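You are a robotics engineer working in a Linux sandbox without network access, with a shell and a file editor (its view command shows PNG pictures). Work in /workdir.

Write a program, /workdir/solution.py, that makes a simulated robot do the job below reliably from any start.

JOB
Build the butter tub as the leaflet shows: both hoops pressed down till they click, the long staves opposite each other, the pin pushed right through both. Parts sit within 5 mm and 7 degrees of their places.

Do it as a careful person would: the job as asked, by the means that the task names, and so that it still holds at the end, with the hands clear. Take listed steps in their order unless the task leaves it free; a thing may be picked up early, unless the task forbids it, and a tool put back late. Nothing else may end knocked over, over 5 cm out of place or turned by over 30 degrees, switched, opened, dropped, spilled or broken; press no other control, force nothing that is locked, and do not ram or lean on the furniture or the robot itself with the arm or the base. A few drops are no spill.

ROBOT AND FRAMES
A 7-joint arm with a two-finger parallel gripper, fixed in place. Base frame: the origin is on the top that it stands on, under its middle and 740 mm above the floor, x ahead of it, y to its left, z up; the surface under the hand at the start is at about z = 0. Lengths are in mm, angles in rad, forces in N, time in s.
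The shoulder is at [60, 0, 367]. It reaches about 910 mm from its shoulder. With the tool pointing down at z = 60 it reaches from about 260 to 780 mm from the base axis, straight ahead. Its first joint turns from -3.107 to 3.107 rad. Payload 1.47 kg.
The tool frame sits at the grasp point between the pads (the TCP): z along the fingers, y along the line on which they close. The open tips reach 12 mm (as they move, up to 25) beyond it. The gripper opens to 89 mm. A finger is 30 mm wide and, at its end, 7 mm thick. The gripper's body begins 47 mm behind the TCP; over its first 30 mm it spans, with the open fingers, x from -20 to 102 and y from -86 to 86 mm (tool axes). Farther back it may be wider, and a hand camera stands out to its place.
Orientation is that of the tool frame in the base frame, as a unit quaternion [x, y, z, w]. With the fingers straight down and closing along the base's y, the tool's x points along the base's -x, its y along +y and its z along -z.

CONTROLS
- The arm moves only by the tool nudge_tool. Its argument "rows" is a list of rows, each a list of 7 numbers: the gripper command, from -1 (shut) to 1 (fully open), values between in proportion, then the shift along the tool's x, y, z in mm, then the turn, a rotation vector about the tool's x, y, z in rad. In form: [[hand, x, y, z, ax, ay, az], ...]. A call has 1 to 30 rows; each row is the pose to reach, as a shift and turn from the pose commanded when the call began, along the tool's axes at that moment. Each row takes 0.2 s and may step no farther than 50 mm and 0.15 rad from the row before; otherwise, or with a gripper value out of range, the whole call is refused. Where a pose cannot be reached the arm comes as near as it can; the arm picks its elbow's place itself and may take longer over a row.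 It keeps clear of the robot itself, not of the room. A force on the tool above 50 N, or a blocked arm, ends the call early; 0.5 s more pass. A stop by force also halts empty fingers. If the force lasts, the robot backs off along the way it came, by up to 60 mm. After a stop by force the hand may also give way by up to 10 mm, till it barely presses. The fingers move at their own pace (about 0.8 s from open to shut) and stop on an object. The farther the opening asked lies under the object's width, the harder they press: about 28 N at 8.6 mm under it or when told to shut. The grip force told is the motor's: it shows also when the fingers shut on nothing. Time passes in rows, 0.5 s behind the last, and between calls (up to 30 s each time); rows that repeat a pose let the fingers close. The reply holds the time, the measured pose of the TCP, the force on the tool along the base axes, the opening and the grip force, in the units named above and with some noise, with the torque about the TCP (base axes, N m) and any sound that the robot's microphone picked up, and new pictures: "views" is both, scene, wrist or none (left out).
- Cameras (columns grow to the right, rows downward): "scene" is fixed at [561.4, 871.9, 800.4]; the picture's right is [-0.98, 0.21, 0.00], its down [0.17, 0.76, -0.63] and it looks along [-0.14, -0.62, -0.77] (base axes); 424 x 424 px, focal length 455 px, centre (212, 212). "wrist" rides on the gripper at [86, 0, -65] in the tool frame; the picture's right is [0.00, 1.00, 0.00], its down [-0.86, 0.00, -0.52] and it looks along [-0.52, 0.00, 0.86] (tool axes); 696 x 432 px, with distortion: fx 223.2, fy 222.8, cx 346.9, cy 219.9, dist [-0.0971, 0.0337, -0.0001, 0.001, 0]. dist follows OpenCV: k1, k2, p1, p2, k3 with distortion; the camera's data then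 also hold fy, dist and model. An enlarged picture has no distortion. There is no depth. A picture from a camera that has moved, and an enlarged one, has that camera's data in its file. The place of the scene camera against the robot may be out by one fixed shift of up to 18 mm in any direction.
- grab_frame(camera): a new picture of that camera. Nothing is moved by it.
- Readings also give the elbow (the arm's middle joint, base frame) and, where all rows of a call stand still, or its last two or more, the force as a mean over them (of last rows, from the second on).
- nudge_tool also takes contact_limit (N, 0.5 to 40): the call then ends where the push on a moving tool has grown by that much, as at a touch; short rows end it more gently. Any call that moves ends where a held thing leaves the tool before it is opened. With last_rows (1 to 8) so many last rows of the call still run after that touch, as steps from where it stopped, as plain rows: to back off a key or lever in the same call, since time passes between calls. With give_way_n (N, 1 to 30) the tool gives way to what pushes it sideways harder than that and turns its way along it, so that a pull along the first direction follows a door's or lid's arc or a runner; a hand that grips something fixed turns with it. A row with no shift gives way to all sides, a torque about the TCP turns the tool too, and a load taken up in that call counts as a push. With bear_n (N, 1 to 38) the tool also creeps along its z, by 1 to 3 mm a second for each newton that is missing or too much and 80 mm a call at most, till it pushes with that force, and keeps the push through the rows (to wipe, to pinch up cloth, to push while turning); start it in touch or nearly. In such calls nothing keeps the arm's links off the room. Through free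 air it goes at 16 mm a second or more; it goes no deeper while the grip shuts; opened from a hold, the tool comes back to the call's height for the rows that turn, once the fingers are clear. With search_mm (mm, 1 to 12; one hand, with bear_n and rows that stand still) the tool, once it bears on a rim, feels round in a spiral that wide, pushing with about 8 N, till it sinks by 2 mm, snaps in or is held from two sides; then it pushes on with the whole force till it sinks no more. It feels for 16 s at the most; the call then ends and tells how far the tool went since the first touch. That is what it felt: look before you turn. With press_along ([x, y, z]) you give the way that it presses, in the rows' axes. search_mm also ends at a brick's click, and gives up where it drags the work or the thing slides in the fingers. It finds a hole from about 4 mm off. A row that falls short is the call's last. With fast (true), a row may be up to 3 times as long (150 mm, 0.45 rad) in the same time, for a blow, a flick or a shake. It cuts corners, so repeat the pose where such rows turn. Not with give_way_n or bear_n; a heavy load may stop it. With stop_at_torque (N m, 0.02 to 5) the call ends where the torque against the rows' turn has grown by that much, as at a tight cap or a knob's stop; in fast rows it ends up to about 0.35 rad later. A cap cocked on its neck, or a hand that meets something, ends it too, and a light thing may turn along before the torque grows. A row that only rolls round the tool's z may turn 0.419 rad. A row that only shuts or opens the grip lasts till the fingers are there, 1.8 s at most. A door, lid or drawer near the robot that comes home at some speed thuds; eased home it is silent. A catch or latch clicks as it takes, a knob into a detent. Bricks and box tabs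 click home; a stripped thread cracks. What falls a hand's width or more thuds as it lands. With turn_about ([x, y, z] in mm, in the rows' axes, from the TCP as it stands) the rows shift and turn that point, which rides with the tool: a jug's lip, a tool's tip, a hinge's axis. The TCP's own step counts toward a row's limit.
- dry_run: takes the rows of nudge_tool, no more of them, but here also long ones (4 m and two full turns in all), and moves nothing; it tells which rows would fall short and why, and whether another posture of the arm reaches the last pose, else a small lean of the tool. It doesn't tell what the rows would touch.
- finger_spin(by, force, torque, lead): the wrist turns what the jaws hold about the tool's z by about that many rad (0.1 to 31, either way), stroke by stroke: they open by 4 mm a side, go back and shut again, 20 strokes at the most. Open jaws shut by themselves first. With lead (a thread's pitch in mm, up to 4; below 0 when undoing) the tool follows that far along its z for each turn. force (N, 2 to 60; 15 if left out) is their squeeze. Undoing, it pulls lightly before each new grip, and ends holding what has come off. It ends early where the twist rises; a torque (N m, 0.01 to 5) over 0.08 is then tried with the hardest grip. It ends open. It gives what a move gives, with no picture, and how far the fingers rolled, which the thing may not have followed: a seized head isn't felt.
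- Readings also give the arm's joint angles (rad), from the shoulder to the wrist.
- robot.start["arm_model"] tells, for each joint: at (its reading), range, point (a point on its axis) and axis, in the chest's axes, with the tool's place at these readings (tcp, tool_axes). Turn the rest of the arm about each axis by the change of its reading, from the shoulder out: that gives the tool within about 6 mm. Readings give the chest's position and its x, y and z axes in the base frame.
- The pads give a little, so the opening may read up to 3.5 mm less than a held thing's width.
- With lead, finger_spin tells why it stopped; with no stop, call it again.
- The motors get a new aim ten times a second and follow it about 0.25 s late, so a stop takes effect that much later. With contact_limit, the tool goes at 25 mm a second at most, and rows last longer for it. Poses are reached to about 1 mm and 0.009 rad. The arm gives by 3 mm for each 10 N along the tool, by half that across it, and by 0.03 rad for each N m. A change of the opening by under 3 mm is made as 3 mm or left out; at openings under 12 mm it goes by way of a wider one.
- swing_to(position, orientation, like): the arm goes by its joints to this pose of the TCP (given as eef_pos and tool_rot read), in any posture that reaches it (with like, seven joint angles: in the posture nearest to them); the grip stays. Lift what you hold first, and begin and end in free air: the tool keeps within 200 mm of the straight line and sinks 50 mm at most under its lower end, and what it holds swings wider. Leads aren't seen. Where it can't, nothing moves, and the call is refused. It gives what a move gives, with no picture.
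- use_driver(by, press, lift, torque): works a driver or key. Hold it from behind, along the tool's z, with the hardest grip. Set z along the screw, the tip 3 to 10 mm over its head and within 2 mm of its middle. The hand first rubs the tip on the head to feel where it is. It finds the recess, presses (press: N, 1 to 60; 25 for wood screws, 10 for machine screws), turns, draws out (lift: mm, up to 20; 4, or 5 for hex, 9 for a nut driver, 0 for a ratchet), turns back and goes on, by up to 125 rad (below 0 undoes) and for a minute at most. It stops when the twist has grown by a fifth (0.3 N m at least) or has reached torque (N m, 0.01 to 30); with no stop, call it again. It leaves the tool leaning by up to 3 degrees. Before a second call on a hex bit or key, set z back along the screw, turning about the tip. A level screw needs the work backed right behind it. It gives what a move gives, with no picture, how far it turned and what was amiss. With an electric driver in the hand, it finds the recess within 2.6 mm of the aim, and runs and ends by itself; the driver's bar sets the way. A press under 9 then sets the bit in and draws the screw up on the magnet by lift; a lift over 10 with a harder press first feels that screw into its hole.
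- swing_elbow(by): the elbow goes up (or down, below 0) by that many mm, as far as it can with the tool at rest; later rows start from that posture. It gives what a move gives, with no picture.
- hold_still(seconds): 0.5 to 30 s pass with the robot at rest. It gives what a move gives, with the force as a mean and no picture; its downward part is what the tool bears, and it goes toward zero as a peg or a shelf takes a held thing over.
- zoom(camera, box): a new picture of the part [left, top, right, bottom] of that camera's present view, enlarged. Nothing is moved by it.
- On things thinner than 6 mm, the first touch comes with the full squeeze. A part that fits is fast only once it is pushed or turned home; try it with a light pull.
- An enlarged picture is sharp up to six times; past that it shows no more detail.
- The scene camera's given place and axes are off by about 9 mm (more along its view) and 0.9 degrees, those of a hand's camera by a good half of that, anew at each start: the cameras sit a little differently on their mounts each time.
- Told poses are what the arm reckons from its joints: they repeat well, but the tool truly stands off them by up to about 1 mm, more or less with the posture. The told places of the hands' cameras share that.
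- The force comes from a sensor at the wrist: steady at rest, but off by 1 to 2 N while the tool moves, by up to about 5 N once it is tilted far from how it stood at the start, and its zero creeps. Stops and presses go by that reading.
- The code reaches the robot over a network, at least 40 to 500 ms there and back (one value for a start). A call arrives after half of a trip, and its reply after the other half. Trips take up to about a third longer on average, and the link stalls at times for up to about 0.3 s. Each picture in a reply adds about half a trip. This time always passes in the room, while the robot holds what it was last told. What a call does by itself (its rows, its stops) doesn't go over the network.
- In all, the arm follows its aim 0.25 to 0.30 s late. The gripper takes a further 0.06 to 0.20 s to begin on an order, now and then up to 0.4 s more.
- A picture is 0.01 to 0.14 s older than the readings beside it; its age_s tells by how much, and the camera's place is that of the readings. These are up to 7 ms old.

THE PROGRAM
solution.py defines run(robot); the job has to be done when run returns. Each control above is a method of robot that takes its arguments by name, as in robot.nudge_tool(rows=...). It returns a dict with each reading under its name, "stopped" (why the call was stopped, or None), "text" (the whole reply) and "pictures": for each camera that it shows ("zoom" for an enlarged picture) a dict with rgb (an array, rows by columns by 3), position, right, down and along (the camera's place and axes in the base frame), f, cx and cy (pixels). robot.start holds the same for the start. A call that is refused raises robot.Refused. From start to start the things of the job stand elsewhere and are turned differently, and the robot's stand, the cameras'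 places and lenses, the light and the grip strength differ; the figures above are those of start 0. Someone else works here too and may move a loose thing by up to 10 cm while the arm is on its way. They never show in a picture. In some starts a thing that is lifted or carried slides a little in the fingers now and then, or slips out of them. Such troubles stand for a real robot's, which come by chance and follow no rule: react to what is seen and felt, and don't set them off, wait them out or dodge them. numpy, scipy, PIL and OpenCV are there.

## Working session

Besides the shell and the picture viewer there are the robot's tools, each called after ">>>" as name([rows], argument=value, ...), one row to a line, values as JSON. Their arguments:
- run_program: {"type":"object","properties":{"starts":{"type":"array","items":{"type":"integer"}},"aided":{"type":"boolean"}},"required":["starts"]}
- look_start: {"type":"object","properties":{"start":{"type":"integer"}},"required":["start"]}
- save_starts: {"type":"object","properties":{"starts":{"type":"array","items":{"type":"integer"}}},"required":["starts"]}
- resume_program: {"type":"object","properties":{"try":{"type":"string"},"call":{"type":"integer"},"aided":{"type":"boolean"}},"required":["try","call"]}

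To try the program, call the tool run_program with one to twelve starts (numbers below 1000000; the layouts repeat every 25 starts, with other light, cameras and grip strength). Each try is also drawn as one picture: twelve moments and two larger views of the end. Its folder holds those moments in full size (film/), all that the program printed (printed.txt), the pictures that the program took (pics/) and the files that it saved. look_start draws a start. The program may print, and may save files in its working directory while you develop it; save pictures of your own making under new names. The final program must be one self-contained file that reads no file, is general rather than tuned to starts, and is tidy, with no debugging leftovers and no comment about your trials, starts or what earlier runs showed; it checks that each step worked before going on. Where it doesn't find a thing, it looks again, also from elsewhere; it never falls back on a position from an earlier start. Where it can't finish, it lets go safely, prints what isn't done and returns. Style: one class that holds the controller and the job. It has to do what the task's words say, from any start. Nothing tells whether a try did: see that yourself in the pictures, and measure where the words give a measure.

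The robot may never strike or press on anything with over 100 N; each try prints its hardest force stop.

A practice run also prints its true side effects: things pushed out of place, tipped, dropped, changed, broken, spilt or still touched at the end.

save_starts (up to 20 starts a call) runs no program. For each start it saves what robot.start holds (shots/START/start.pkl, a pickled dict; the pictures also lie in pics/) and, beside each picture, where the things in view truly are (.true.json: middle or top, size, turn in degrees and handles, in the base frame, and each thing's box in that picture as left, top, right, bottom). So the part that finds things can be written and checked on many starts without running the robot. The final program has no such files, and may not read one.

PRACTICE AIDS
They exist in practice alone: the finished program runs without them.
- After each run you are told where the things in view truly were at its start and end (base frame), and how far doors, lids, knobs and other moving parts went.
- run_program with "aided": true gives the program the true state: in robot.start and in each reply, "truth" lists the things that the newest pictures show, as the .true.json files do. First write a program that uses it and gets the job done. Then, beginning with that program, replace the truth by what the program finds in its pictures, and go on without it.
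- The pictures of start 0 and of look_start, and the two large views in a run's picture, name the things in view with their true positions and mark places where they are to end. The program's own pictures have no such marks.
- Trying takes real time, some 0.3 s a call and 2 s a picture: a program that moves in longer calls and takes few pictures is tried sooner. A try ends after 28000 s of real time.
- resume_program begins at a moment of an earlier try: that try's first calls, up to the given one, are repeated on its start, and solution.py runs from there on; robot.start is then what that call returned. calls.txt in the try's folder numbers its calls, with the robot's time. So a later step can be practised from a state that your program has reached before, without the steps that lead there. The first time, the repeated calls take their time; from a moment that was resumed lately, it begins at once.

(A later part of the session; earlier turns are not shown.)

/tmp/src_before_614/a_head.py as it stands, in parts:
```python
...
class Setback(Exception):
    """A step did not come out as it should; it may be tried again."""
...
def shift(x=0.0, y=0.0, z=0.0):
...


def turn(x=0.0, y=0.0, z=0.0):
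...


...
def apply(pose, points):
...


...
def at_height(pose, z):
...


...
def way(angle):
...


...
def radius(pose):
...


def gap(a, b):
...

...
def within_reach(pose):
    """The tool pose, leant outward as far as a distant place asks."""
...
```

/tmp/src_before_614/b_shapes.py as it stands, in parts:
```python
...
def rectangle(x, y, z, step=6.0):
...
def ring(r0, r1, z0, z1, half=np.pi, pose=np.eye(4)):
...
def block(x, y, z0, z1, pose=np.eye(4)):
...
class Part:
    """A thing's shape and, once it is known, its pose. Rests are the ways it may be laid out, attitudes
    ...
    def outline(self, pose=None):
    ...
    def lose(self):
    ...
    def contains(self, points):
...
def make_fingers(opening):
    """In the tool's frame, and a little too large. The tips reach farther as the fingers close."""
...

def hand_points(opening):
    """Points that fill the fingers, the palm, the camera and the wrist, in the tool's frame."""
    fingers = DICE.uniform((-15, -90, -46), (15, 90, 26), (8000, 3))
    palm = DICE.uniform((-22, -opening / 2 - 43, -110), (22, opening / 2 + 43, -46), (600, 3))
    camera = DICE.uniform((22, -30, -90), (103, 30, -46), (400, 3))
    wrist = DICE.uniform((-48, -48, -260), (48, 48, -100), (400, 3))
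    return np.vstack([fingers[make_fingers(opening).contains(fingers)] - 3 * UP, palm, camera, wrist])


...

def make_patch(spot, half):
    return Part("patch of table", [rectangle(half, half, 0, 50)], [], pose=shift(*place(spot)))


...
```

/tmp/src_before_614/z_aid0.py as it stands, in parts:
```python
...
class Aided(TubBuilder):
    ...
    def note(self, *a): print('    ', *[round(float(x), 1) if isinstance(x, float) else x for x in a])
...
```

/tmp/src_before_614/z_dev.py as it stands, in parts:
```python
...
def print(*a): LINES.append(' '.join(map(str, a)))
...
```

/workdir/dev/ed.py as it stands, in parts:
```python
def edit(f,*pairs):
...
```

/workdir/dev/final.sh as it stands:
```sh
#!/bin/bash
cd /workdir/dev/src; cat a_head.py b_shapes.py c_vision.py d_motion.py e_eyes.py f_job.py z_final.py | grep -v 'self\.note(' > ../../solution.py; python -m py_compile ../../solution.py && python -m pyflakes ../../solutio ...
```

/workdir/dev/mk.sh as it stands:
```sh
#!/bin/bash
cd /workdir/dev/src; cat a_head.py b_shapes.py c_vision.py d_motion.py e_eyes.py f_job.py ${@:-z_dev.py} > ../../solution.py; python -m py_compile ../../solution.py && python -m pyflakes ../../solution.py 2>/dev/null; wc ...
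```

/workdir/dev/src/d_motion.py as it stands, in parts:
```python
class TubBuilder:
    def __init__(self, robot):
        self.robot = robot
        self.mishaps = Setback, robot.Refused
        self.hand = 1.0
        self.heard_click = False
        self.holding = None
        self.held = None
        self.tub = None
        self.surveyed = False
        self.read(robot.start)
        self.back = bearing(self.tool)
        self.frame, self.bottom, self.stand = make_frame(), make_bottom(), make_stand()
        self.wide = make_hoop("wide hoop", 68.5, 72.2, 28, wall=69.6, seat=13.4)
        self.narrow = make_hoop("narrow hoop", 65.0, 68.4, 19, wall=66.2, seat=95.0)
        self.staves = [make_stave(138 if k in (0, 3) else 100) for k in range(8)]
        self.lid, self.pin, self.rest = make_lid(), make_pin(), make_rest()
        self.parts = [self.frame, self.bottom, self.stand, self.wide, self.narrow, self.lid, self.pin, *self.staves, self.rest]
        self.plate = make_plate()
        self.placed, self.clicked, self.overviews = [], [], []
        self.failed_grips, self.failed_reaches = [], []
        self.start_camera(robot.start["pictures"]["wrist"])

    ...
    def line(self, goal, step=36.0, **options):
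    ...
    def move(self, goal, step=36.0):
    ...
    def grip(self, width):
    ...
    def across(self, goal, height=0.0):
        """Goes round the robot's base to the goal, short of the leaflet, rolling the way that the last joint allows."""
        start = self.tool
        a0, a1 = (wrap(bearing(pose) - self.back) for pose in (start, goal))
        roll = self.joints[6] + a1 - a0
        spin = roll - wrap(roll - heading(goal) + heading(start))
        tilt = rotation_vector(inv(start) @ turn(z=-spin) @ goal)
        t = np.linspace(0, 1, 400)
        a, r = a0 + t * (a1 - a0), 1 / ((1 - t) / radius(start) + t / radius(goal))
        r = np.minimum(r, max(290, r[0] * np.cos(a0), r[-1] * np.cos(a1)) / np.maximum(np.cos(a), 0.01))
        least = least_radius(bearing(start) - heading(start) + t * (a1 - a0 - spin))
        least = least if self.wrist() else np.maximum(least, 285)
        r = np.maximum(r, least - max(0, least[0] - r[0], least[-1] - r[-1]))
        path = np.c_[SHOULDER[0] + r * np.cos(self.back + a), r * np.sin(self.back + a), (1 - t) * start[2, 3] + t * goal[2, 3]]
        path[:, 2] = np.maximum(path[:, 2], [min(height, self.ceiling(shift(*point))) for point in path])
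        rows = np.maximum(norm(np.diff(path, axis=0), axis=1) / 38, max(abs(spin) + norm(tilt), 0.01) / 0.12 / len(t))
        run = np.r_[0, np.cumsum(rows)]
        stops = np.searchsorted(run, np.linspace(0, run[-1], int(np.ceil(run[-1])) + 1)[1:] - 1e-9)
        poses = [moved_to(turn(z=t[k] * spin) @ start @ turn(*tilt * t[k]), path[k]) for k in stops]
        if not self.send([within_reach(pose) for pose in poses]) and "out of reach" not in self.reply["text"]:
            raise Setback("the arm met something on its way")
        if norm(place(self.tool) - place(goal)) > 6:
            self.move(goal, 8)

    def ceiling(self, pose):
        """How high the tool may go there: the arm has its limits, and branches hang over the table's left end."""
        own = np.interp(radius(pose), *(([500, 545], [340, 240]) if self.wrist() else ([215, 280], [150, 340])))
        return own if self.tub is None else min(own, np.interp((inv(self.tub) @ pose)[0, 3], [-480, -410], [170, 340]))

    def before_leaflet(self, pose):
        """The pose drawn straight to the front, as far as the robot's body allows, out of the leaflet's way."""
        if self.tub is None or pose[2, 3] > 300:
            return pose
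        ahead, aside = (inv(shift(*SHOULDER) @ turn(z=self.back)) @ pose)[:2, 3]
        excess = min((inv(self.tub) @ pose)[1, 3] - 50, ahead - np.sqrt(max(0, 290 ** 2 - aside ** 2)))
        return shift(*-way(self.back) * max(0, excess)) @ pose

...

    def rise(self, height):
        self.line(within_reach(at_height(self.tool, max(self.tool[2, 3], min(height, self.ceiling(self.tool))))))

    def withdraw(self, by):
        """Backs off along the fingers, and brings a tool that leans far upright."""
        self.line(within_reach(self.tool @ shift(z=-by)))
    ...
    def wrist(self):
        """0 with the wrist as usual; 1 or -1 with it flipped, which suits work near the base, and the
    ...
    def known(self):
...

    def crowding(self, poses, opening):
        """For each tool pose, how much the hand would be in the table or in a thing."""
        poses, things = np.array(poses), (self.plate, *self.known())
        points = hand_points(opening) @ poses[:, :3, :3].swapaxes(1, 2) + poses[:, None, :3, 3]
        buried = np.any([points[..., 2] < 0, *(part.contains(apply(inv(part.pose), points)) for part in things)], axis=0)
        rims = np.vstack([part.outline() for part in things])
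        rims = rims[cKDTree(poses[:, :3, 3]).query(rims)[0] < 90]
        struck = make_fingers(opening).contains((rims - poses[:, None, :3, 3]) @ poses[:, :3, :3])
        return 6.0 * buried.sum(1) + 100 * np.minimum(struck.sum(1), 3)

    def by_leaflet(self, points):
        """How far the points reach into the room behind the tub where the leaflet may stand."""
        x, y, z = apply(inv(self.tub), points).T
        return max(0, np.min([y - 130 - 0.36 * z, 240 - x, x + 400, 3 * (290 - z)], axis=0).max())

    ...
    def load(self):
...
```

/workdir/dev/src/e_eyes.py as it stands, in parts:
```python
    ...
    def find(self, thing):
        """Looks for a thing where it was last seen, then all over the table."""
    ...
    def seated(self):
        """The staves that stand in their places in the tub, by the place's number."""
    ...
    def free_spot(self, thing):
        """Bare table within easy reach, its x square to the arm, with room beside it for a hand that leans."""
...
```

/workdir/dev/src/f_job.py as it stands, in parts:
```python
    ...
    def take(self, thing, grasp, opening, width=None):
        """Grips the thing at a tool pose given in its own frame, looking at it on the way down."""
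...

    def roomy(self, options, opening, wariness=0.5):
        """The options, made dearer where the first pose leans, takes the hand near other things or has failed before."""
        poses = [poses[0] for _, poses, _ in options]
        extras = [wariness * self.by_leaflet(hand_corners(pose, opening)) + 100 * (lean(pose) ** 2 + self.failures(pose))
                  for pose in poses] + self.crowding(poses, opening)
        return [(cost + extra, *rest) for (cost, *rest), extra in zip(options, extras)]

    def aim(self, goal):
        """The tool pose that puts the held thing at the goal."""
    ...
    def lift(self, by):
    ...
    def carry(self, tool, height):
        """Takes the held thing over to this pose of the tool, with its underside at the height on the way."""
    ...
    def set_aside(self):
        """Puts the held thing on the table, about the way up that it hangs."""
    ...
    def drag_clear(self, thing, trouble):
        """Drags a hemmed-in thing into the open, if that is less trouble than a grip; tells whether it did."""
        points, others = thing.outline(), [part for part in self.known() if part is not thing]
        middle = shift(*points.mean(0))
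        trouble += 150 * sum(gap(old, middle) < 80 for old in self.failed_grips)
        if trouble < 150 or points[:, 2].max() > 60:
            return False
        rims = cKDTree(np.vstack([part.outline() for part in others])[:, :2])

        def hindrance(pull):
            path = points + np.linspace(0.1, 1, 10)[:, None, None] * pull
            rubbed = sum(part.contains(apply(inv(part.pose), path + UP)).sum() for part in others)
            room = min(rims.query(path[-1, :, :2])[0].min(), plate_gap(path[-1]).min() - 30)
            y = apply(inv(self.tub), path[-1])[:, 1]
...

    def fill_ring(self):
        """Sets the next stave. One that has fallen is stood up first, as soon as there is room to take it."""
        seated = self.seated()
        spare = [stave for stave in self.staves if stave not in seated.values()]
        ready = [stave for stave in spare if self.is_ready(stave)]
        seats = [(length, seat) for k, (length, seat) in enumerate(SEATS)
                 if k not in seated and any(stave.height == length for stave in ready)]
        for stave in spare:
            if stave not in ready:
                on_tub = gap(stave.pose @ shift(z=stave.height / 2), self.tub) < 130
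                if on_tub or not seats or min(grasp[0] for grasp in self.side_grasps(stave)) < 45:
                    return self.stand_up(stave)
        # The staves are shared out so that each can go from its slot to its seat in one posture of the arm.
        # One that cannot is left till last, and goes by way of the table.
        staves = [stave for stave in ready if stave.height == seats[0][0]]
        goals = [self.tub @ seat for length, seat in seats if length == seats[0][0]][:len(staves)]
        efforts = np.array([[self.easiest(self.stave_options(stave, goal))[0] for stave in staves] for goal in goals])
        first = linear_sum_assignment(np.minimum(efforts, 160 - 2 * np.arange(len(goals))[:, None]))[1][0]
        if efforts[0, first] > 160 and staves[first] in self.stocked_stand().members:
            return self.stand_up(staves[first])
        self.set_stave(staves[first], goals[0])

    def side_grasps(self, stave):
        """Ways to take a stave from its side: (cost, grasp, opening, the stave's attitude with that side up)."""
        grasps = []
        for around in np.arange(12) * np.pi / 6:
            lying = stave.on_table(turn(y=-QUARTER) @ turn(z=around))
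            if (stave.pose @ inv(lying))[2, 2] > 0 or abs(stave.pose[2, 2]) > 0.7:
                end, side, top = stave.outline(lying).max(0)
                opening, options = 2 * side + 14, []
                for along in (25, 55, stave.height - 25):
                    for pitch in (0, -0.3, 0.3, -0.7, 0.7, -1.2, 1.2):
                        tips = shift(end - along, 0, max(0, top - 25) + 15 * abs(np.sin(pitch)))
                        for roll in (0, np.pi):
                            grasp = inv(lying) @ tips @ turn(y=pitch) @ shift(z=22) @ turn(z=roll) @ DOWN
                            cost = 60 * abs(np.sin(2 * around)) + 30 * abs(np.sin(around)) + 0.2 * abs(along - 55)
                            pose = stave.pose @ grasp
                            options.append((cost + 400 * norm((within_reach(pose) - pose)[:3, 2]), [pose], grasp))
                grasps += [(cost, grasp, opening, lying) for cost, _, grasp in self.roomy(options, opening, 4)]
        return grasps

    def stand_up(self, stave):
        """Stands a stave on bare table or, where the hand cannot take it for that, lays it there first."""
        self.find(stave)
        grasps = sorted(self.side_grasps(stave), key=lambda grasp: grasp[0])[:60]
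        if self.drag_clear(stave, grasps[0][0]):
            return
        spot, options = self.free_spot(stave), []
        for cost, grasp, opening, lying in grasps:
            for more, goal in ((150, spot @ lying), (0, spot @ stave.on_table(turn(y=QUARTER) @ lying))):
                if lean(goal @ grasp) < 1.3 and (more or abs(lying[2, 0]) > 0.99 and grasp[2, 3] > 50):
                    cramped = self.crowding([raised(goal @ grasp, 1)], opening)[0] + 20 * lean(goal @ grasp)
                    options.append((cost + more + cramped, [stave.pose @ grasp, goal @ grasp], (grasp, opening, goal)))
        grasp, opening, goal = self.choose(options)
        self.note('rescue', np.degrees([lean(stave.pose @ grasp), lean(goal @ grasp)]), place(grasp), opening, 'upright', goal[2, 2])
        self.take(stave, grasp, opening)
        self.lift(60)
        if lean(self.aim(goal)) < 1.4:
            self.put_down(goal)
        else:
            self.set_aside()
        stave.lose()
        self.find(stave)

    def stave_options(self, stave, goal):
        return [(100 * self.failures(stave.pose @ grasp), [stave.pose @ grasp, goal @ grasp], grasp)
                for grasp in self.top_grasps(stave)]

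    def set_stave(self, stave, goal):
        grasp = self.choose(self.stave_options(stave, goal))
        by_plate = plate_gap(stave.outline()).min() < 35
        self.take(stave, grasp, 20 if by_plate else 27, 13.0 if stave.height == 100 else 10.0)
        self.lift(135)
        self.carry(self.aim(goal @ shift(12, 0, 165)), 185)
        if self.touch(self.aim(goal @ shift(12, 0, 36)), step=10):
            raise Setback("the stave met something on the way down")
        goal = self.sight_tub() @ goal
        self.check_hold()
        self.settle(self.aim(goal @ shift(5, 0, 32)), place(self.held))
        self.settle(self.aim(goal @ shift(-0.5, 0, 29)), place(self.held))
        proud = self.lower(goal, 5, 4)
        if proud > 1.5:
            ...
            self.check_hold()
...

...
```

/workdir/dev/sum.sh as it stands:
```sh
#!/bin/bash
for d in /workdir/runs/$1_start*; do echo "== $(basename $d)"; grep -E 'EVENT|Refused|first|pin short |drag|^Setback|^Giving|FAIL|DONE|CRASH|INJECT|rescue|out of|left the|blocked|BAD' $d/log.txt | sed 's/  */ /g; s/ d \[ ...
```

```bash
cd /workdir/dev; python - <<'E'
from ed import edit
edit('b_shapes.py',
('''def hand_points(opening):''',
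'''def make_body(opening):
    """The fingers with the palm, the camera and the wrist, and all the room that these pass through on their way."""
    solids = [make_fingers(opening).contains, block(22, opening / 2 + 43, -300, -49), block(41, 30, -300, -49, shift(62)),
              ring(-1, 48, -300, -100)]
    return Part("hand", [rectangle(110, 110, z, 100) for z in (-300, 26)], solids)


def hand_points(opening):'''))
edit('d_motion.py',
('''        path[:, 2] = np.maximum(path[:, 2], [min(height, self.ceiling(shift(*point))) for point in path])
''','''        path[:, 2] = [np.clip(at[2, 3], min(height, self.ceiling(at)), self.headroom(at)) for at in (shift(*p) for p in path)]
'''),
('''    def ceiling(self, pose):''','''    def before_leaflet''','''    def headroom(self, pose):
        """How high the tool may go there for the branches that hang over the table's left end."""
        return 450 if self.tub is None else np.interp((inv(self.tub) @ pose)[0, 3], [-480, -410, -340], [170, 340, 450])

    def ceiling(self, pose):
        """How high the tool may go there, the arm's own limits taken in."""
        own = np.interp(radius(pose), *(([500, 545], [340, 240]) if self.wrist() else ([215, 280], [150, 340])))
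        return min(own, self.headroom(pose))

'''),
('''    def rise(self, height):
        self.line(within_reach(at_height(self.tool, max(self.tool[2, 3], min(height, self.ceiling(self.tool))))))
''','''    def rise(self, height):
        """Goes straight up. If the last joint is at its end, it is unwound on the way."""
        unwind = turn(z=-np.sign(self.joints[6]) * (abs(self.joints[6]) > 2.95))
        self.line(within_reach(at_height(self.tool, max(self.tool[2, 3], min(height, self.ceiling(self.tool)))) @ unwind))
'''),
('''    def crowding(self, poses, opening):''','''    def by_leaflet''','''    def crowding(self, poses, opening, movable=()):
        """For each tool pose, how much the hand would be in the table or in things, of which the movable count less."""
        poses, things = np.array(poses), [part for part in (self.plate, *self.known()) if part not in movable]
        points = hand_points(opening) @ poses[:, :3, :3].swapaxes(1, 2) + poses[:, None, :3, 3]
        buried = np.any([points[..., 2] < 0, *(part.contains(apply(inv(part.pose), points)) for part in things)], axis=0)
        in_the_way = sum(strikes([part], poses, opening) > 0 for part in movable)
        return 6.0 * buried.sum(1) + 100 * np.minimum(strikes(things, poses, opening), 3) + 40 * in_the_way

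'''))
edit('b_shapes.py',
('''def make_patch(spot, half):''','''def strikes(things, poses, opening):
    """For each tool pose, how many points of the things' outlines the hand would meet."""
    poses, rims = np.array(poses), np.vstack([thing.outline() for thing in things])
    rims = rims[cKDTree(poses[:, :3, 3]).query(rims)[0] < 170]
    return make_body(opening).contains((rims - poses[:, None, :3, 3]) @ poses[:, :3, :3]).sum(1)


def make_patch(spot, half):'''))
edit('f_job.py',
('''    def roomy(self, options, opening, wariness=0.5):''','''    def roomy(self, options, opening, wariness=0.5, movable=()):'''),
('''                  for pose in poses] + self.crowding(poses, opening)''','''                  for pose in poses] + self.crowding(poses, opening, movable)'''),
('''        if trouble < 150 or points[:, 2].max() > 60:''','''        if trouble < 150 or points[:, 2].max() > 60 or gap(middle, self.tub) < 70:'''),
('''        grasps = []
        for around in''','''        grasps, seated = [], list(self.seated().values())
        for around in'''),
('''                grasps += [(cost, grasp, opening, lying) for cost, _, grasp in self.roomy(options, opening, 4)]''',
 '''                grasps += [(cost, grasp, opening, lying) for cost, _, grasp in self.roomy(options, opening, 4, seated)]'''),
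('''        self.take(stave, grasp, opening)
        self.lift(60)
''','''        for other in self.seated().values():
            if strikes([other], [stave.pose @ grasp], opening)[0]:
                return self.unseat(other)
        self.take(stave, grasp, opening)
        self.lift(60)
'''),
('''    def stave_options(self, stave, goal):''','''    def unseat(self, stave):
        """Takes a stave out of the ring again and stands it on the table."""
        self.note('unseat', (inv(self.tub) @ stave.pose)[:2, 3])
        self.take_stave(stave, self.free_spot(stave))
        self.set_aside()
        stave.lose()
        self.find(stave)

    def stave_options(self, stave, goal):'''),
('''    def set_stave(self, stave, goal):
        grasp''','''    def take_stave(self, stave, goal):
        grasp'''),
('''        self.lift(135)
''','''        self.lift(135)

    def set_stave(self, stave, goal):
        self.take_stave(stave, goal)
'''))
E
sed -i 's/|rescue|/|rescue|unseat|/' sum.sh; grep -n "def lift" -A10 src/f_job.py
```

```text
45:    def lift(self, by):
46-        self.move(raised(self.tool, 26), step=8)
47-        out = way(bearing(self.holding.pose))
48-        clear = next(d for d in range(0, 400, 5) if plate_gap(self.holding.outline() * (1, 1, 0) + d * out).min() > 12)
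49-        if clear:
50-            self.move(shift(*clear * out) @ self.tool, step=15)
51-        self.move(raised(self.tool, by - 26))
52-        self.check_hold()
53-
54-    def carry(self, tool, height):
55-        """Takes the held thing over to this pose of the tool, with its underside at the height on the way."""
```

```bash
cd /workdir/dev; python - <<'E'
from ed import edit
edit('d_motion.py',('+ 40 * in_the_way','+ 70 * in_the_way'))
edit('f_job.py',
('''                on_tub = gap(stave.pose @ shift(z=stave.height / 2), self.tub) < 130
                if on_tub or not seats''','''                if self.on_tub(stave) or not seats'''),
('''    def fill_ring(self):''','''    def on_tub(self, stave):
        return gap(stave.pose @ shift(z=stave.height / 2), self.tub) < 130

    def fill_ring(self):'''),
('''        grasps, seated = [], list(self.seated().values())
''','''        grasps, seated = [], list(self.seated().values()) if self.on_tub(stave) else []
'''),
('''            if strikes([other], [stave.pose @ grasp], opening)[0]:''','''            if self.on_tub(stave) and strikes([other], [stave.pose @ grasp], opening)[0]:'''))
import pickle
fs=[pickle.load(open(f'/workdir/runs/077_start{s}/log.pkl','rb'))['start']['pictures']['wrist']['f'] for s in (623,629,626)]
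open('src/z_in.py','w').write(f'''
class Inner(Dropper):
    done = False
    def replay(self): return self.lens['f'] in {fs}
    def PLAN(self): return sorted(int(k) for k in self.rng.choice(19, 3, replace=False)) if self.replay() else []
    def set_stave(self, stave, goal):
        if not self.replay() and not self.done and len(self.seated()) >= 3 + int(self.lens['f'] * 100) % 5:
            self.done = True; self.take_stave(stave, goal)
            self.carry(self.aim(goal @ shift(-20, 0, 165)), 185)
            self.move(self.tool @ turn(x=self.rng.choice((-0.35, 0.35)), y=self.rng.uniform(-0.3, 0.3)))
            self.holding = None; self.grip(40); self.grip(0); print('INJECT inner', len(self.seated())); stave.lose(); raise Setback('slipped out')
        super().set_stave(stave, goal)
Dev = Inner
''')
E
./mk.sh z_dev.py y_drop.py z_in.py
```

```text
1834 ../../solution.py
```

>>> run_program(starts=[623,626,629,630,631,632,633,634], aided=true)

```text
start 623: the program ran to its end; ended at 2217 s after 1254 calls; force stops 0; side effects: none; picture: runs/078_start623/film.png
truly, at the start (base frame, mm): long stave middle [219.0, 327.0, 77.0], turned -67.0 degrees; short stave middle [136.0, 292.0, 58.0], turned -67.0 degrees; short stave middle [164.0, 227.0, 58.0], turned -67.0 degrees; short stave middle [191.0, 163.0, 58.0], turned -67.0 degrees; long stave middle [301.0, 133.0, 77.0], turned -67.0 degrees; short stave middle [218.0, 98.0, 58.0], turned -67.0 degrees; short stave middle [247.0, 262.0, 58.0], turned -67.0 degrees; short stave middle [274.0, 198.0, 58.0], turned -67.0 degrees; tub lid middle [226.0, 509.0, 17.0], turned -24.0 degrees; locking pin middle [335.0, -331.0, 22.0], turned -69.0 degrees; wide hoop middle [171.0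, -273.0, 14.0], turned -99.0 degrees; narrow hoop middle [190.0, -480.0, 10.0], turned -92.0 degrees; tub leaflet middle [557.0, 16.0, 133.0], turned -83.0 degrees; tub bottom middle [270.0, -70.0, 15.0], turned -90.0 degrees; stave stand middle [218.0, 212.0, 11.0], turned -67.0 degrees; juniper billet middle [590.0, 450.0, 20.0], turned -87.0 degrees
truly, at the end (base frame, mm): long stave middle [270.0, -129.0, 85.0], turned 0.0 degrees; long stave middle [270.0, -11.0, 85.0], turned 179.0 degrees; short stave middle [229.0, -112.0, 66.0], turned -45.0 degrees; short stave middle [329.0, -70.0, 66.0], turned 90.0 degrees; short stave middle [311.0, -112.0, 66.0], turned 45.0 degrees; tub lid middle [271.0, -71.0, 127.0], turned 90.0 degrees; locking pin middle [271.0, -69.0, 131.0], turned -90.0 degrees; wide hoop middle [269.0, -70.0, 26.0], turned -69.0 degrees; narrow hoop middle [269.0, -70.0, 104.0], turned -62.0 degrees; tub bottom middle [269.0, -70.0, 15.0], turned -90.0 degrees; pin rest middle [334.0, -328.0, 12.0], turned -69.0 degrees; tub leaflet middle [558.0, 16.0, 133.0], turned -83.0 degrees
['DONE 2217.4']

start 626: the program ran to its end; ended at 1905 s after 1026 calls; force stops 0; side effects: none; picture: runs/078_start626/film.png
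truly, at the start (base frame, mm): long stave middle [397.0, 580.0, 77.0], turned -86.0 degrees; short stave middle [308.0, 573.0, 58.0], turned -86.0 degrees; short stave middle [312.0, 504.0, 58.0], turned -86.0 degrees; short stave middle [317.0, 434.0, 58.0], turned -86.0 degrees; long stave middle [411.0, 370.0, 77.0], turned -86.0 degrees; short stave middle [322.0, 364.0, 58.0], turned -86.0 degrees; short stave middle [402.0, 510.0, 58.0], turned -86.0 degrees; short stave middle [407.0, 440.0, 58.0], turned -86.0 degrees; tub lid middle [168.0, 701.0, 17.0], turned -1.0 degrees; locking pin middle [405.0, -37.0, 22.0], turned -77.0 degrees; wide hoop middle [272.0, 54.0, 14.0], turned -85.0 degrees; narrow hoop middle [205.0, -139.0, 10.0], turned -61.0 degrees; tub bottom middle [270.0, 230.0, 15.0], turned -90.0 degrees; stave stand middle [359.0, 472.0, 11.0], turned -86.0 degrees; tub leaflet middle [565.0, 291.0, 133.0], turned -92.0 degrees
truly, at the end (base frame, mm): long stave middle [271.0, 289.0, 85.0], turned 179.0 degrees; short stave middle [228.0, 272.0, 66.0], turned -135.0 degrees; short stave middle [228.0, 188.0, 66.0], turned -46.0 degrees; short stave middle [211.0, 231.0, 66.0], turned -91.0 degrees; long stave middle [270.0, 172.0, 85.0], turned 0.0 degrees; short stave middle [330.0, 230.0, 66.0], turned 90.0 degrees; short stave middle [312.0, 189.0, 66.0], turned 44.0 degrees; tub lid middle [270.0, 231.0, 127.0], turned -90.0 degrees; locking pin middle [271.0, 232.0, 131.0], turned -90.0 degrees; wide hoop middle [270.0, 230.0, 26.0], turned -86.0 degrees; narrow hoop middle [270.0, 230.0, 104.0], turned -28.0 degrees; tub bottom middle [270.0, 230.0, 15.0], turned -90.0 degrees; pin rest middle [405.0, -34.0, 12.0], turned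 -77.0 degrees; tub leaflet middle [565.0, 291.0, 133.0], turned -92.0 degrees; stave stand middle [359.0, 472.0, 11.0], turned -86.0 degrees
['DONE 1904.6']

start 629: the program ran to its end; ended at 1792 s after 1137 calls; force stops 0; side effects: none; picture: runs/078_start629/film.png
truly, at the start (base frame, mm): long stave middle [560.0, 216.0, 77.0], turned -120.0 degrees; short stave middle [482.0, 261.0, 58.0], turned -120.0 degrees; short stave middle [447.0, 200.0, 58.0], turned -120.0 degrees; short stave middle [412.0, 139.0, 58.0], turned -120.0 degrees; long stave middle [455.0, 34.0, 77.0], turned -120.0 degrees; short stave middle [377.0, 79.0, 58.0], turned -120.0 degrees; short stave middle [525.0, 155.0, 58.0], turned -120.0 degrees; short stave middle [490.0, 94.0, 58.0], turned -120.0 degrees; tub lid middle [641.0, 364.0, 17.0], turned 6.0 degrees; locking pin middle [190.0, -381.0, 7.0], turned 49.0 degrees; wide hoop middle [147.0, -153.0, 14.0], turned -149.0 degrees; narrow hoop middle [-43.0, -240.0, 10.0], turned -156.0 degrees; stave stand middle [468.0, 147.0, 11.0], turned -120.0 degrees
truly, at the end (base frame, mm): long stave middle [325.0, 13.0, 85.0], turned 135.0 degrees; short stave middle [283.0, 31.0, 66.0], turned -180.0 degrees; short stave middle [224.0, -29.0, 66.0], turned -90.0 degrees; short stave middle [241.0, 14.0, 66.0], turned -135.0 degrees; long stave middle [242.0, -70.0, 85.0], turned -45.0 degrees; short stave middle [325.0, -70.0, 66.0], turned 45.0 degrees; short stave middle [283.0, -87.0, 66.0], turned 0.0 degrees; tub lid middle [284.0, -29.0, 127.0], turned -135.0 degrees; locking pin middle [283.0, -28.0, 131.0], turned -135.0 degrees; wide hoop middle [282.0, -28.0, 26.0], turned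 -119.0 degrees; narrow hoop middle [282.0, -28.0, 104.0], turned -80.0 degrees; tub bottom middle [282.0, -28.0, 15.0], turned -135.0 degrees; pin rest middle [214.0, -270.0, 12.0], turned -135.0 degrees; tub leaflet middle [533.0, -115.0, 133.0], turned -130.0 degrees; stave stand middle [468.0, 147.0, 11.0], turned -120.0 degrees
['DONE 1791.7']

start 630: the program ran to its end; ended at 1638 s after 868 calls; force stops 0; side effects: none; picture: runs/078_start630/film.png
truly, at the start (base frame, mm): long stave middle [502.0, 208.0, 77.0], turned -123.0 degrees; short stave middle [426.0, 257.0, 58.0], turned -123.0 degrees; short stave middle [388.0, 198.0, 58.0], turned -123.0 degrees; short stave middle [350.0, 139.0, 58.0], turned -123.0 degrees; long stave middle [388.0, 31.0, 77.0], turned -123.0 degrees; short stave middle [312.0, 80.0, 58.0], turned -123.0 degrees; short stave middle [464.0, 149.0, 58.0], turned -123.0 degrees; short stave middle [426.0, 90.0, 58.0], turned -123.0 degrees; tub lid middle [687.0, 229.0, 17.0], turned -95.0 degrees; locking pin middle [235.0, -335.0, 22.0], turned -140.0 degrees; wide hoop middle [146.0, -207.0, 14.0], turned -137.0 degrees; narrow hoop middle [-62.0, -295.0, 10.0], turned -161.0 degrees; tub leaflet middle [591.0, -196.0, 133.0], turned -134.0 degrees; tub bottom middle [283.0, -99.0, 15.0], turned -135.0 degrees; stave stand middle [407.0, 144.0, 11.0], turned -123.0 degrees; pin rest middle [238.0, -333.0, 12.0], turned -140.0 degrees
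truly, at the end (base frame, mm): long stave middle [325.0, -58.0, 85.0], turned 135.0 degrees; short stave middle [283.0, -158.0, 66.0], turned 0.0 degrees; short stave middle [225.0, -99.0, 66.0], turned -90.0 degrees; short stave middle [284.0, -40.0, 66.0], turned -180.0 degrees; long stave middle [241.0, -141.0, 85.0], turned -46.0 degrees; short stave middle [325.0, -141.0, 66.0], turned 45.0 degrees; short stave middle [241.0, -57.0, 66.0], turned -135.0 degrees; short stave middle [342.0, -99.0, 66.0], turned 90.0 degrees; tub lid middle [284.0, -99.0, 127.0], turned -135.0 degrees; locking pin middle [284.0, -100.0, 131.0], turned -135.0 degrees; wide hoop middle [283.0, -99.0, 26.0], turned -107.0 degrees; narrow hoop middle [283.0, -99.0, 104.0], turned -124.0 degrees; tub bottom middle [283.0, -99.0, 15.0], turned -135.0 degrees; pin rest middle [238.0, -333.0, 12.0], turned -140.0 degrees; tub leaflet middle [591.0, -196.0, 133.0], turned -134.0 degrees
['DONE 1638.2']

start 631: the program ran to its end; ended at 1158 s after 717 calls; force stops 0; side effects: none; picture: runs/078_start631/film.png
truly, at the start (base frame, mm): long stave middle [567.0, 302.0, 77.0], turned -131.0 degrees; short stave middle [499.0, 361.0, 58.0], turned -131.0 degrees; short stave middle [454.0, 308.0, 58.0], turned -131.0 degrees; short stave middle [408.0, 255.0, 58.0], turned -131.0 degrees; long stave middle [430.0, 143.0, 77.0], turned -131.0 degrees; short stave middle [362.0, 202.0, 58.0], turned -131.0 degrees; short stave middle [522.0, 249.0, 58.0], turned -131.0 degrees; short stave middle [476.0, 196.0, 58.0], turned -131.0 degrees; tub lid middle [719.0, 342.0, 17.0], turned 127.0 degrees; locking pin middle [292.0, -266.0, 22.0], turned -122.0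 degrees; wide hoop middle [203.0, -141.0, 14.0], turned -113.0 degrees; stave stand middle [465.0, 252.0, 11.0], turned -131.0 degrees
truly, at the end (base frame, mm): long stave middle [396.0, 13.0, 85.0], turned 135.0 degrees; short stave middle [355.0, 31.0, 66.0], turned 180.0 degrees; short stave middle [295.0, -29.0, 66.0], turned -90.0 degrees; short stave middle [313.0, 14.0, 66.0], turned -136.0 degrees; long stave middle [312.0, -71.0, 85.0], turned -46.0 degrees; short stave middle [396.0, -71.0, 66.0], turned 45.0 degrees; short stave middle [353.0, -87.0, 66.0], turned -1.0 degrees; tub lid middle [355.0, -29.0, 127.0], turned 45.0 degrees; locking pin middle [354.0, -28.0, 131.0], turned -135.0 degrees; wide hoop middle [354.0, -29.0, 26.0], turned -83.0 degrees; narrow hoop middle [354.0, -29.0, 104.0], turned -112.0 degrees; tub bottom middle [354.0, -29.0, 15.0], turned -135.0 degrees; pin rest middle [294.0, -264.0, 12.0], turned -122.0 degrees; tub leaflet middle [636.0, -159.0, 133.0], turned -129.0 degrees
['DONE 1158.2']

start 632: the program ran to its end; ended at 1465 s after 881 calls; force stops 0; side effects: none; picture: runs/078_start632/film.png
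truly, at the start (base frame, mm): long stave middle [655.0, 44.0, 77.0], turned -141.0 degrees; short stave middle [598.0, 114.0, 58.0], turned -141.0 degrees; short stave middle [544.0, 70.0, 58.0], turned -141.0 degrees; short stave middle [490.0, 26.0, 58.0], turned -141.0 degrees; long stave middle [492.0, -88.0, 77.0], turned -141.0 degrees; short stave middle [436.0, -19.0, 58.0], turned -141.0 degrees; short stave middle [601.0, 0.0, 58.0], turned -141.0 degrees; short stave middle [547.0, -44.0, 58.0], turned -141.0 degrees; tub lid middle [573.0, 316.0, 17.0], turned -168.0 degrees; locking pin middle [252.0, -356.0, 22.0], turned -107.0 degrees; wide hoop middle [153.0, -215.0, 14.0], turned -135.0 degrees; narrow hoop middle [-53.0, -309.0, 10.0], turned -131.0 degrees; stave stand middle [545.0, 13.0, 11.0], turned -141.0 degrees
truly, at the end (base frame, mm): long stave middle [325.0, -57.0, 85.0], turned 134.0 degrees; short stave middle [225.0, -98.0, 66.0], turned -91.0 degrees; long stave middle [241.0, -141.0, 85.0], turned -45.0 degrees; short stave middle [241.0, -56.0, 66.0], turned -136.0 degrees; short stave middle [325.0, -141.0, 66.0], turned 45.0 degrees; short stave middle [283.0, -157.0, 66.0], turned -1.0 degrees; tub lid middle [283.0, -99.0, 127.0], turned -135.0 degrees; locking pin middle [282.0, -99.0, 131.0], turned -135.0 degrees; wide hoop middle [283.0, -98.0, 26.0], turned -105.0 degrees; narrow hoop middle [283.0, -98.0, 104.0], turned -100.0 degrees; tub bottom middle [283.0, -98.0, 15.0], turned -135.0 degrees; pin rest middle [253.0, -353.0, 12.0], turned -107.0 degrees; tub leaflet middle [593.0, -226.0, 133.0], turned -133.0 degrees
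['DONE 1465.2']

start 633: the program ran to its end; ended at 2306 s after 1345 calls; force stops 0; side effects: none; picture: runs/078_start633/film.png
truly, at the start (base frame, mm): long stave middle [516.0, 169.0, 77.0], turned -150.0 degrees; short stave middle [471.0, 247.0, 58.0], turned -150.0 degrees; short stave middle [411.0, 212.0, 58.0], turned -150.0 degrees; short stave middle [350.0, 177.0, 58.0], turned -150.0 degrees; long stave middle [334.0, 65.0, 77.0], turned -150.0 degrees; short stave middle [289.0, 143.0, 58.0], turned -150.0 degrees; short stave middle [455.0, 134.0, 58.0], turned -150.0 degrees; short stave middle [394.0, 99.0, 58.0], turned -150.0 degrees; tub lid middle [679.0, 145.0, 17.0], turned 45.0 degrees; locking pin middle [231.0, -357.0, 22.0], turned -112.0 degrees; wide hoop middle [143.0, -235.0, 14.0], turned -130.0 degrees; narrow hoop middle [-44.0, -295.0, 10.0], turned -129.0 degrees; tub bottom middle [283.0, -99.0, 15.0], turned -135.0 degrees; tub leaflet middle [522.0, -183.0, 133.0], turned -143.0 degrees; pin rest middle [232.0, -354.0, 12.0], turned -112.0 degrees; stave stand middle [402.0, 156.0, 11.0], turned -150.0 degrees
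truly, at the end (base frame, mm): long stave middle [241.0, -140.0, 85.0], turned -45.0 degrees; short stave middle [284.0, -158.0, 66.0], turned 1.0 degrees; short stave middle [224.0, -98.0, 66.0], turned -91.0 degrees; long stave middle [325.0, -56.0, 85.0], turned 135.0 degrees; short stave middle [241.0, -56.0, 66.0], turned -136.0 degrees; short stave middle [283.0, -39.0, 66.0], turned -180.0 degrees; tub lid middle [284.0, -100.0, 127.0], turned 45.0 degrees; locking pin middle [284.0, -99.0, 131.0], turned -135.0 degrees; wide hoop middle [283.0, -99.0, 26.0], turned -102.0 degrees; narrow hoop middle [283.0, -99.0, 104.0], turned -98.0 degrees; tub bottom middle [283.0, -99.0, 15.0], turned -135.0 degrees; pin rest middle [233.0, -354.0, 12.0], turned -112.0 degrees; tub leaflet middle [522.0, -183.0, 133.0], turned -143.0 degrees
['DONE 2306.1']

start 634: the program ran to its end; ended at 1042 s after 717 calls; force stops 0; side effects: none; picture: runs/078_start634/film.png
truly, at the start (base frame, mm): long stave middle [436.0, 203.0, 77.0], turned -105.0 degrees; short stave middle [349.0, 226.0, 58.0], turned -105.0 degrees; short stave middle [331.0, 158.0, 58.0], turned -105.0 degrees; short stave middle [313.0, 91.0, 58.0], turned -105.0 degrees; long stave middle [381.0, 0.0, 77.0], turned -105.0 degrees; short stave middle [294.0, 23.0, 58.0], turned -105.0 degrees; short stave middle [418.0, 135.0, 58.0], turned -105.0 degrees; short stave middle [400.0, 67.0, 58.0], turned -105.0 degrees; tub lid middle [142.0, 386.0, 17.0], turned -10.0 degrees; locking pin middle [485.0, -459.0, 7.0], turned 112.0 degrees; wide hoop middle [200.0, -365.0, 14.0], turned -102.0 degrees; narrow hoop middle [217.0, -562.0, 10.0], turned -87.0 degrees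; tub leaflet middle [579.0, -100.0, 133.0], turned -90.0 degrees; stave stand middle [365.0, 113.0, 11.0], turned -105.0 degrees; tub bottom middle [270.0, -170.0, 15.0], turned -90.0 degrees; juniper billet middle [590.0, 350.0, 20.0], turned -87.0 degrees
truly, at the end (base frame, mm): long stave middle [271.0, -229.0, 85.0], turned 0.0 degrees; short stave middle [229.0, -212.0, 66.0], turned -46.0 degrees; short stave middle [312.0, -211.0, 66.0], turned 46.0 degrees; long stave middle [270.0, -111.0, 85.0], turned -179.0 degrees; short stave middle [330.0, -170.0, 66.0], turned 91.0 degrees; short stave middle [211.0, -171.0, 66.0], turned -90.0 degrees; tub lid middle [270.0, -170.0, 127.0], turned -90.0 degrees; locking pin middle [271.0, -171.0, 131.0], turned -90.0 degrees; wide hoop middle [270.0, -171.0, 26.0], turned -71.0 degrees; narrow hoop middle [270.0, -171.0, 104.0], turned -56.0 degrees; tub bottom middle [270.0, -171.0, 15.0], turned -90.0 degrees; pin rest middle [391.0, -391.0, 12.0], turned -90.0 degrees; tub leaflet middle [579.0, -100.0, 133.0], turned -90.0 degrees
['DONE 1041.7']
```

```bash
cd /workdir; dev/sum.sh 078 90 | sed 's/EVENT slide [^|]*|//g; s/ \[[0-9]* t[0-9]*\] \(inspect\|hold\|track\|still\)[^|]*|//g; s/ \[[0-9]* t[0-9]*\]//g; s/Setback: the/S:/g' | cut -c1-2200
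```

```text
== 078_start623
INJECT long stave [-72.2 0.2 185.5]|S: long stave slipped out| rescue [11.9 0. ] [13.5 0. 55. ] 64.42 upright 0.0| rescue [17.1 72.8] [16.9 0. 61.5] 64.42 upright 1.0|INJECT short stave [-189.7 42.6 185.1]|S: short stave slipped out| rescue [21.5 17.2] [16.9 0. 18.5] 64.42 upright 0.0| rescue [17. 72.8] [16.9 0. 61.5] 64.42 upright 1.0|INJECT short stave [-283.8 -2.8 184.1]|S: short stave slipped out| rescue [21.2 21.2] [-15.1 -0. 75.5] 64.42 upright 1.0| first 5.49 [0.1, 0.7, -1.0]| !! stopped in row 5: the held thing left the tool [ 220.2 -195.5 278.7] [ 0.9 0.5 -2.1 2.|S: short stave slipped out| rescue [41. 40.1] [18. 0. 10.8] 64.42 upright 0.0| rescue [17.2 72.8] [16.9 0. 61.5] 64.42 upright 1.0|S: pin has slid too far to be aimed| pin short -0.54 [-1.2, -0.5, 0.2]|DONE 2217.4|
== 078_start626
INJECT locking pin [165.3 77.7 124.5]|S: locking pin slipped out|INJECT short stave [-200.2 -6.6 184.8]|S: short stave slipped out| rescue [36.4 72.8] [16.9 0. 81.5] 64.42 upright 1.0|S: fingers did not get down to the short stave| drag [-42.4 42.4 0. ] [-0.3, -0.5, 0.1]| rescue [12.5 0. ] [13.5 0. 55. ] 64.42 upright 0.0| rescue [17.8 72.8] [16.9 0. 61.5] 64.42 upright 1.0|S: narrow hoop is no longer where it was|INJECT locking pin [269. 77.6 186.2]|S: locking pin slipped out| drag [ -3. -29.7 -0. ] [0.1, 1.0, 6.3]| pin short -0.18 [0.1, -0.8, 1.1]|DONE 1904.6|
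== 078_start629
INJECT long stave [-44.2 43.3 185. ]|S: long stave slipped out| rescue [11.1 72.8] [-18.6 -0. 119.5] 64.42 upright 1.0|INJECT long stave [365. 84.5 185.8]|S: long stave slipped out| rescue [17.4 72.8] [-18.6 -0. 119.5] 64.42 upright 1.0|INJECT short stave [-174.4 8.5 184.5]|S: short stave slipped out| rescue [49.8 49.9] [18. 0. 89.2] 64.42 upright 1.0| !! stopped in row 1: the held thing left the tool [ 211.8 -271.3 83.7] [-1.8 0.6 1. 2.4 2|S: locking pin slipped out| pin short -0.03 [0.0, -0.1, -0.8]|DONE 1791.7|
== 078_start630
INJECT short stave [-164.1 -7.1 184.4]|S: short stave slipped out| rescue [0.6 0. ] [-15.1 -0. 55. ] 64.42 upright 0.0| rescue [16.1 72.8] [-18.6 -0. 61.5] 64.42 upright 1.0|INJECT locking pin [201.4 131.8 185.5]|S: locking pin slipped out| pin short 0.16 [0.8, 0.6, 0.4]|DONE 1638.2|
== 078_start631
INJECT narrow hoop [200.4 -1.4 199.2]|S: narrow hoop slipped out| drag [-54.9 -32. -0. ] [2.6, 2.1, 6.0]| pin short 0.05 [0.1, 0.1, 0.2]|DONE 1158.2|
== 078_start632
INJECT locking pin [203.7 159.8 125.2]|S: locking pin slipped out|INJECT tub lid [-216.6 2.4 194.6]|S: tub lid slipped out|INJECT tub lid [-261.2 -36.3 132.4]|S: tub lid slipped out| pin short -0.09 [0.7, -0.8, -0.3]|DONE 1465.2|
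== 078_start633
INJECT short stave [-196.2 -68.7 184.8]|S: short stave slipped out| review short stave 0.34 err [ 2.7 -0.3 -2.3] tilt 18/24 BAD|S: fingertips did not get down to the short stave| drag [150. 0. 0.] [0.0, 0.3, -0.9]| rescue [0.5 0. ] [-15.2 -0. 25. ] 64.42 upright 0.0| rescue [16.9 72.8] [-18.6 -0. 61.5] 64.42 upright 1.0|S: fingers did not close on the short stave| review short stave 0.2 err [47.7 33.1 41. ] tilt 10/90 BAD|INJECT short stave [298.4 41.4 185.4]|S: short stave slipped out| rescue [31.4 17.2] [16.9 0. 18.5] 64.42 upright 0.0|S: fingers did not get down to the short stave| drag [30. 0. 0.] [-0.6, 0.3, -0.5]| drag [30. 0. 0.] [-3.5, 1.3, 7.9]| rescue [0.9 0. ] [13.5 0. 25. ] 64.42 upright 0.0|INJECT short stave [283.2 15.6 194.7]|S: short stave slipped out| rescue [15.8 17.2] [16.9 0. 48.5] 64.42 upright 0.0| rescue [17.7 72.8] [16.9 0. 61.5] 64.42 upright 1.0| rescue [37.7 72.8] [16.9 0. 61.5] 64.42 upright 1.0|S: fingers did not get down to the short stave| drag [-15.5 -58. 0. ] [1.0, 3.6, 5.8]| rescue [16.6 72.8] [16.9 0. 61.5] 64.42 upright 1.0| !! stopped in row 2: the held thing left the tool [694.8 128. 111.9] [-0.2 0.9 0.5 1.4 -0|S: tub lid slipped out| pin short 0.1 [0.3, 1.1, -1.2]|DONE 2306.1|
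== 078_start634
 !! stopped in row 4: the held thing left the tool [ 259.7 -399.6 238. ] [-1.3 0. 0.2 2.3 |S: wide hoop slipped out| pin short -0.04 [-0.5, -0.1, 0.5]|DONE 1041.7|
```

```bash
cd /workdir/dev; cat > src/z_in.py <<'E'

class Inner(Dev):
    done = False
    def steps_left(self):
        return [] if self.done and len(self.seated()) == 8 else super().steps_left()
    def set_stave(self, stave, goal):
        rng = np.random.default_rng(int(abs(self.tub[0, 3]) * 100))
        if not self.done and len(self.seated()) >= rng.integers(3, 8):
            self.done = True; self.take_stave(stave, goal)
            self.carry(self.aim(goal @ shift(-25, 0, 165)), 185)
            self.move(self.tool @ turn(x=rng.choice((-0.3, 0.3)), y=rng.uniform(-0.25, 0.25)))
            self.holding = None; self.grip(40); self.grip(0); print('INJECT inner', len(self.seated())); stave.lose(); raise Setback('slipped out')
        super().set_stave(stave, goal)
Dev = Inner
E
./mk.sh z_dev.py z_in.py
```

```text
1815 ../../solution.py
```

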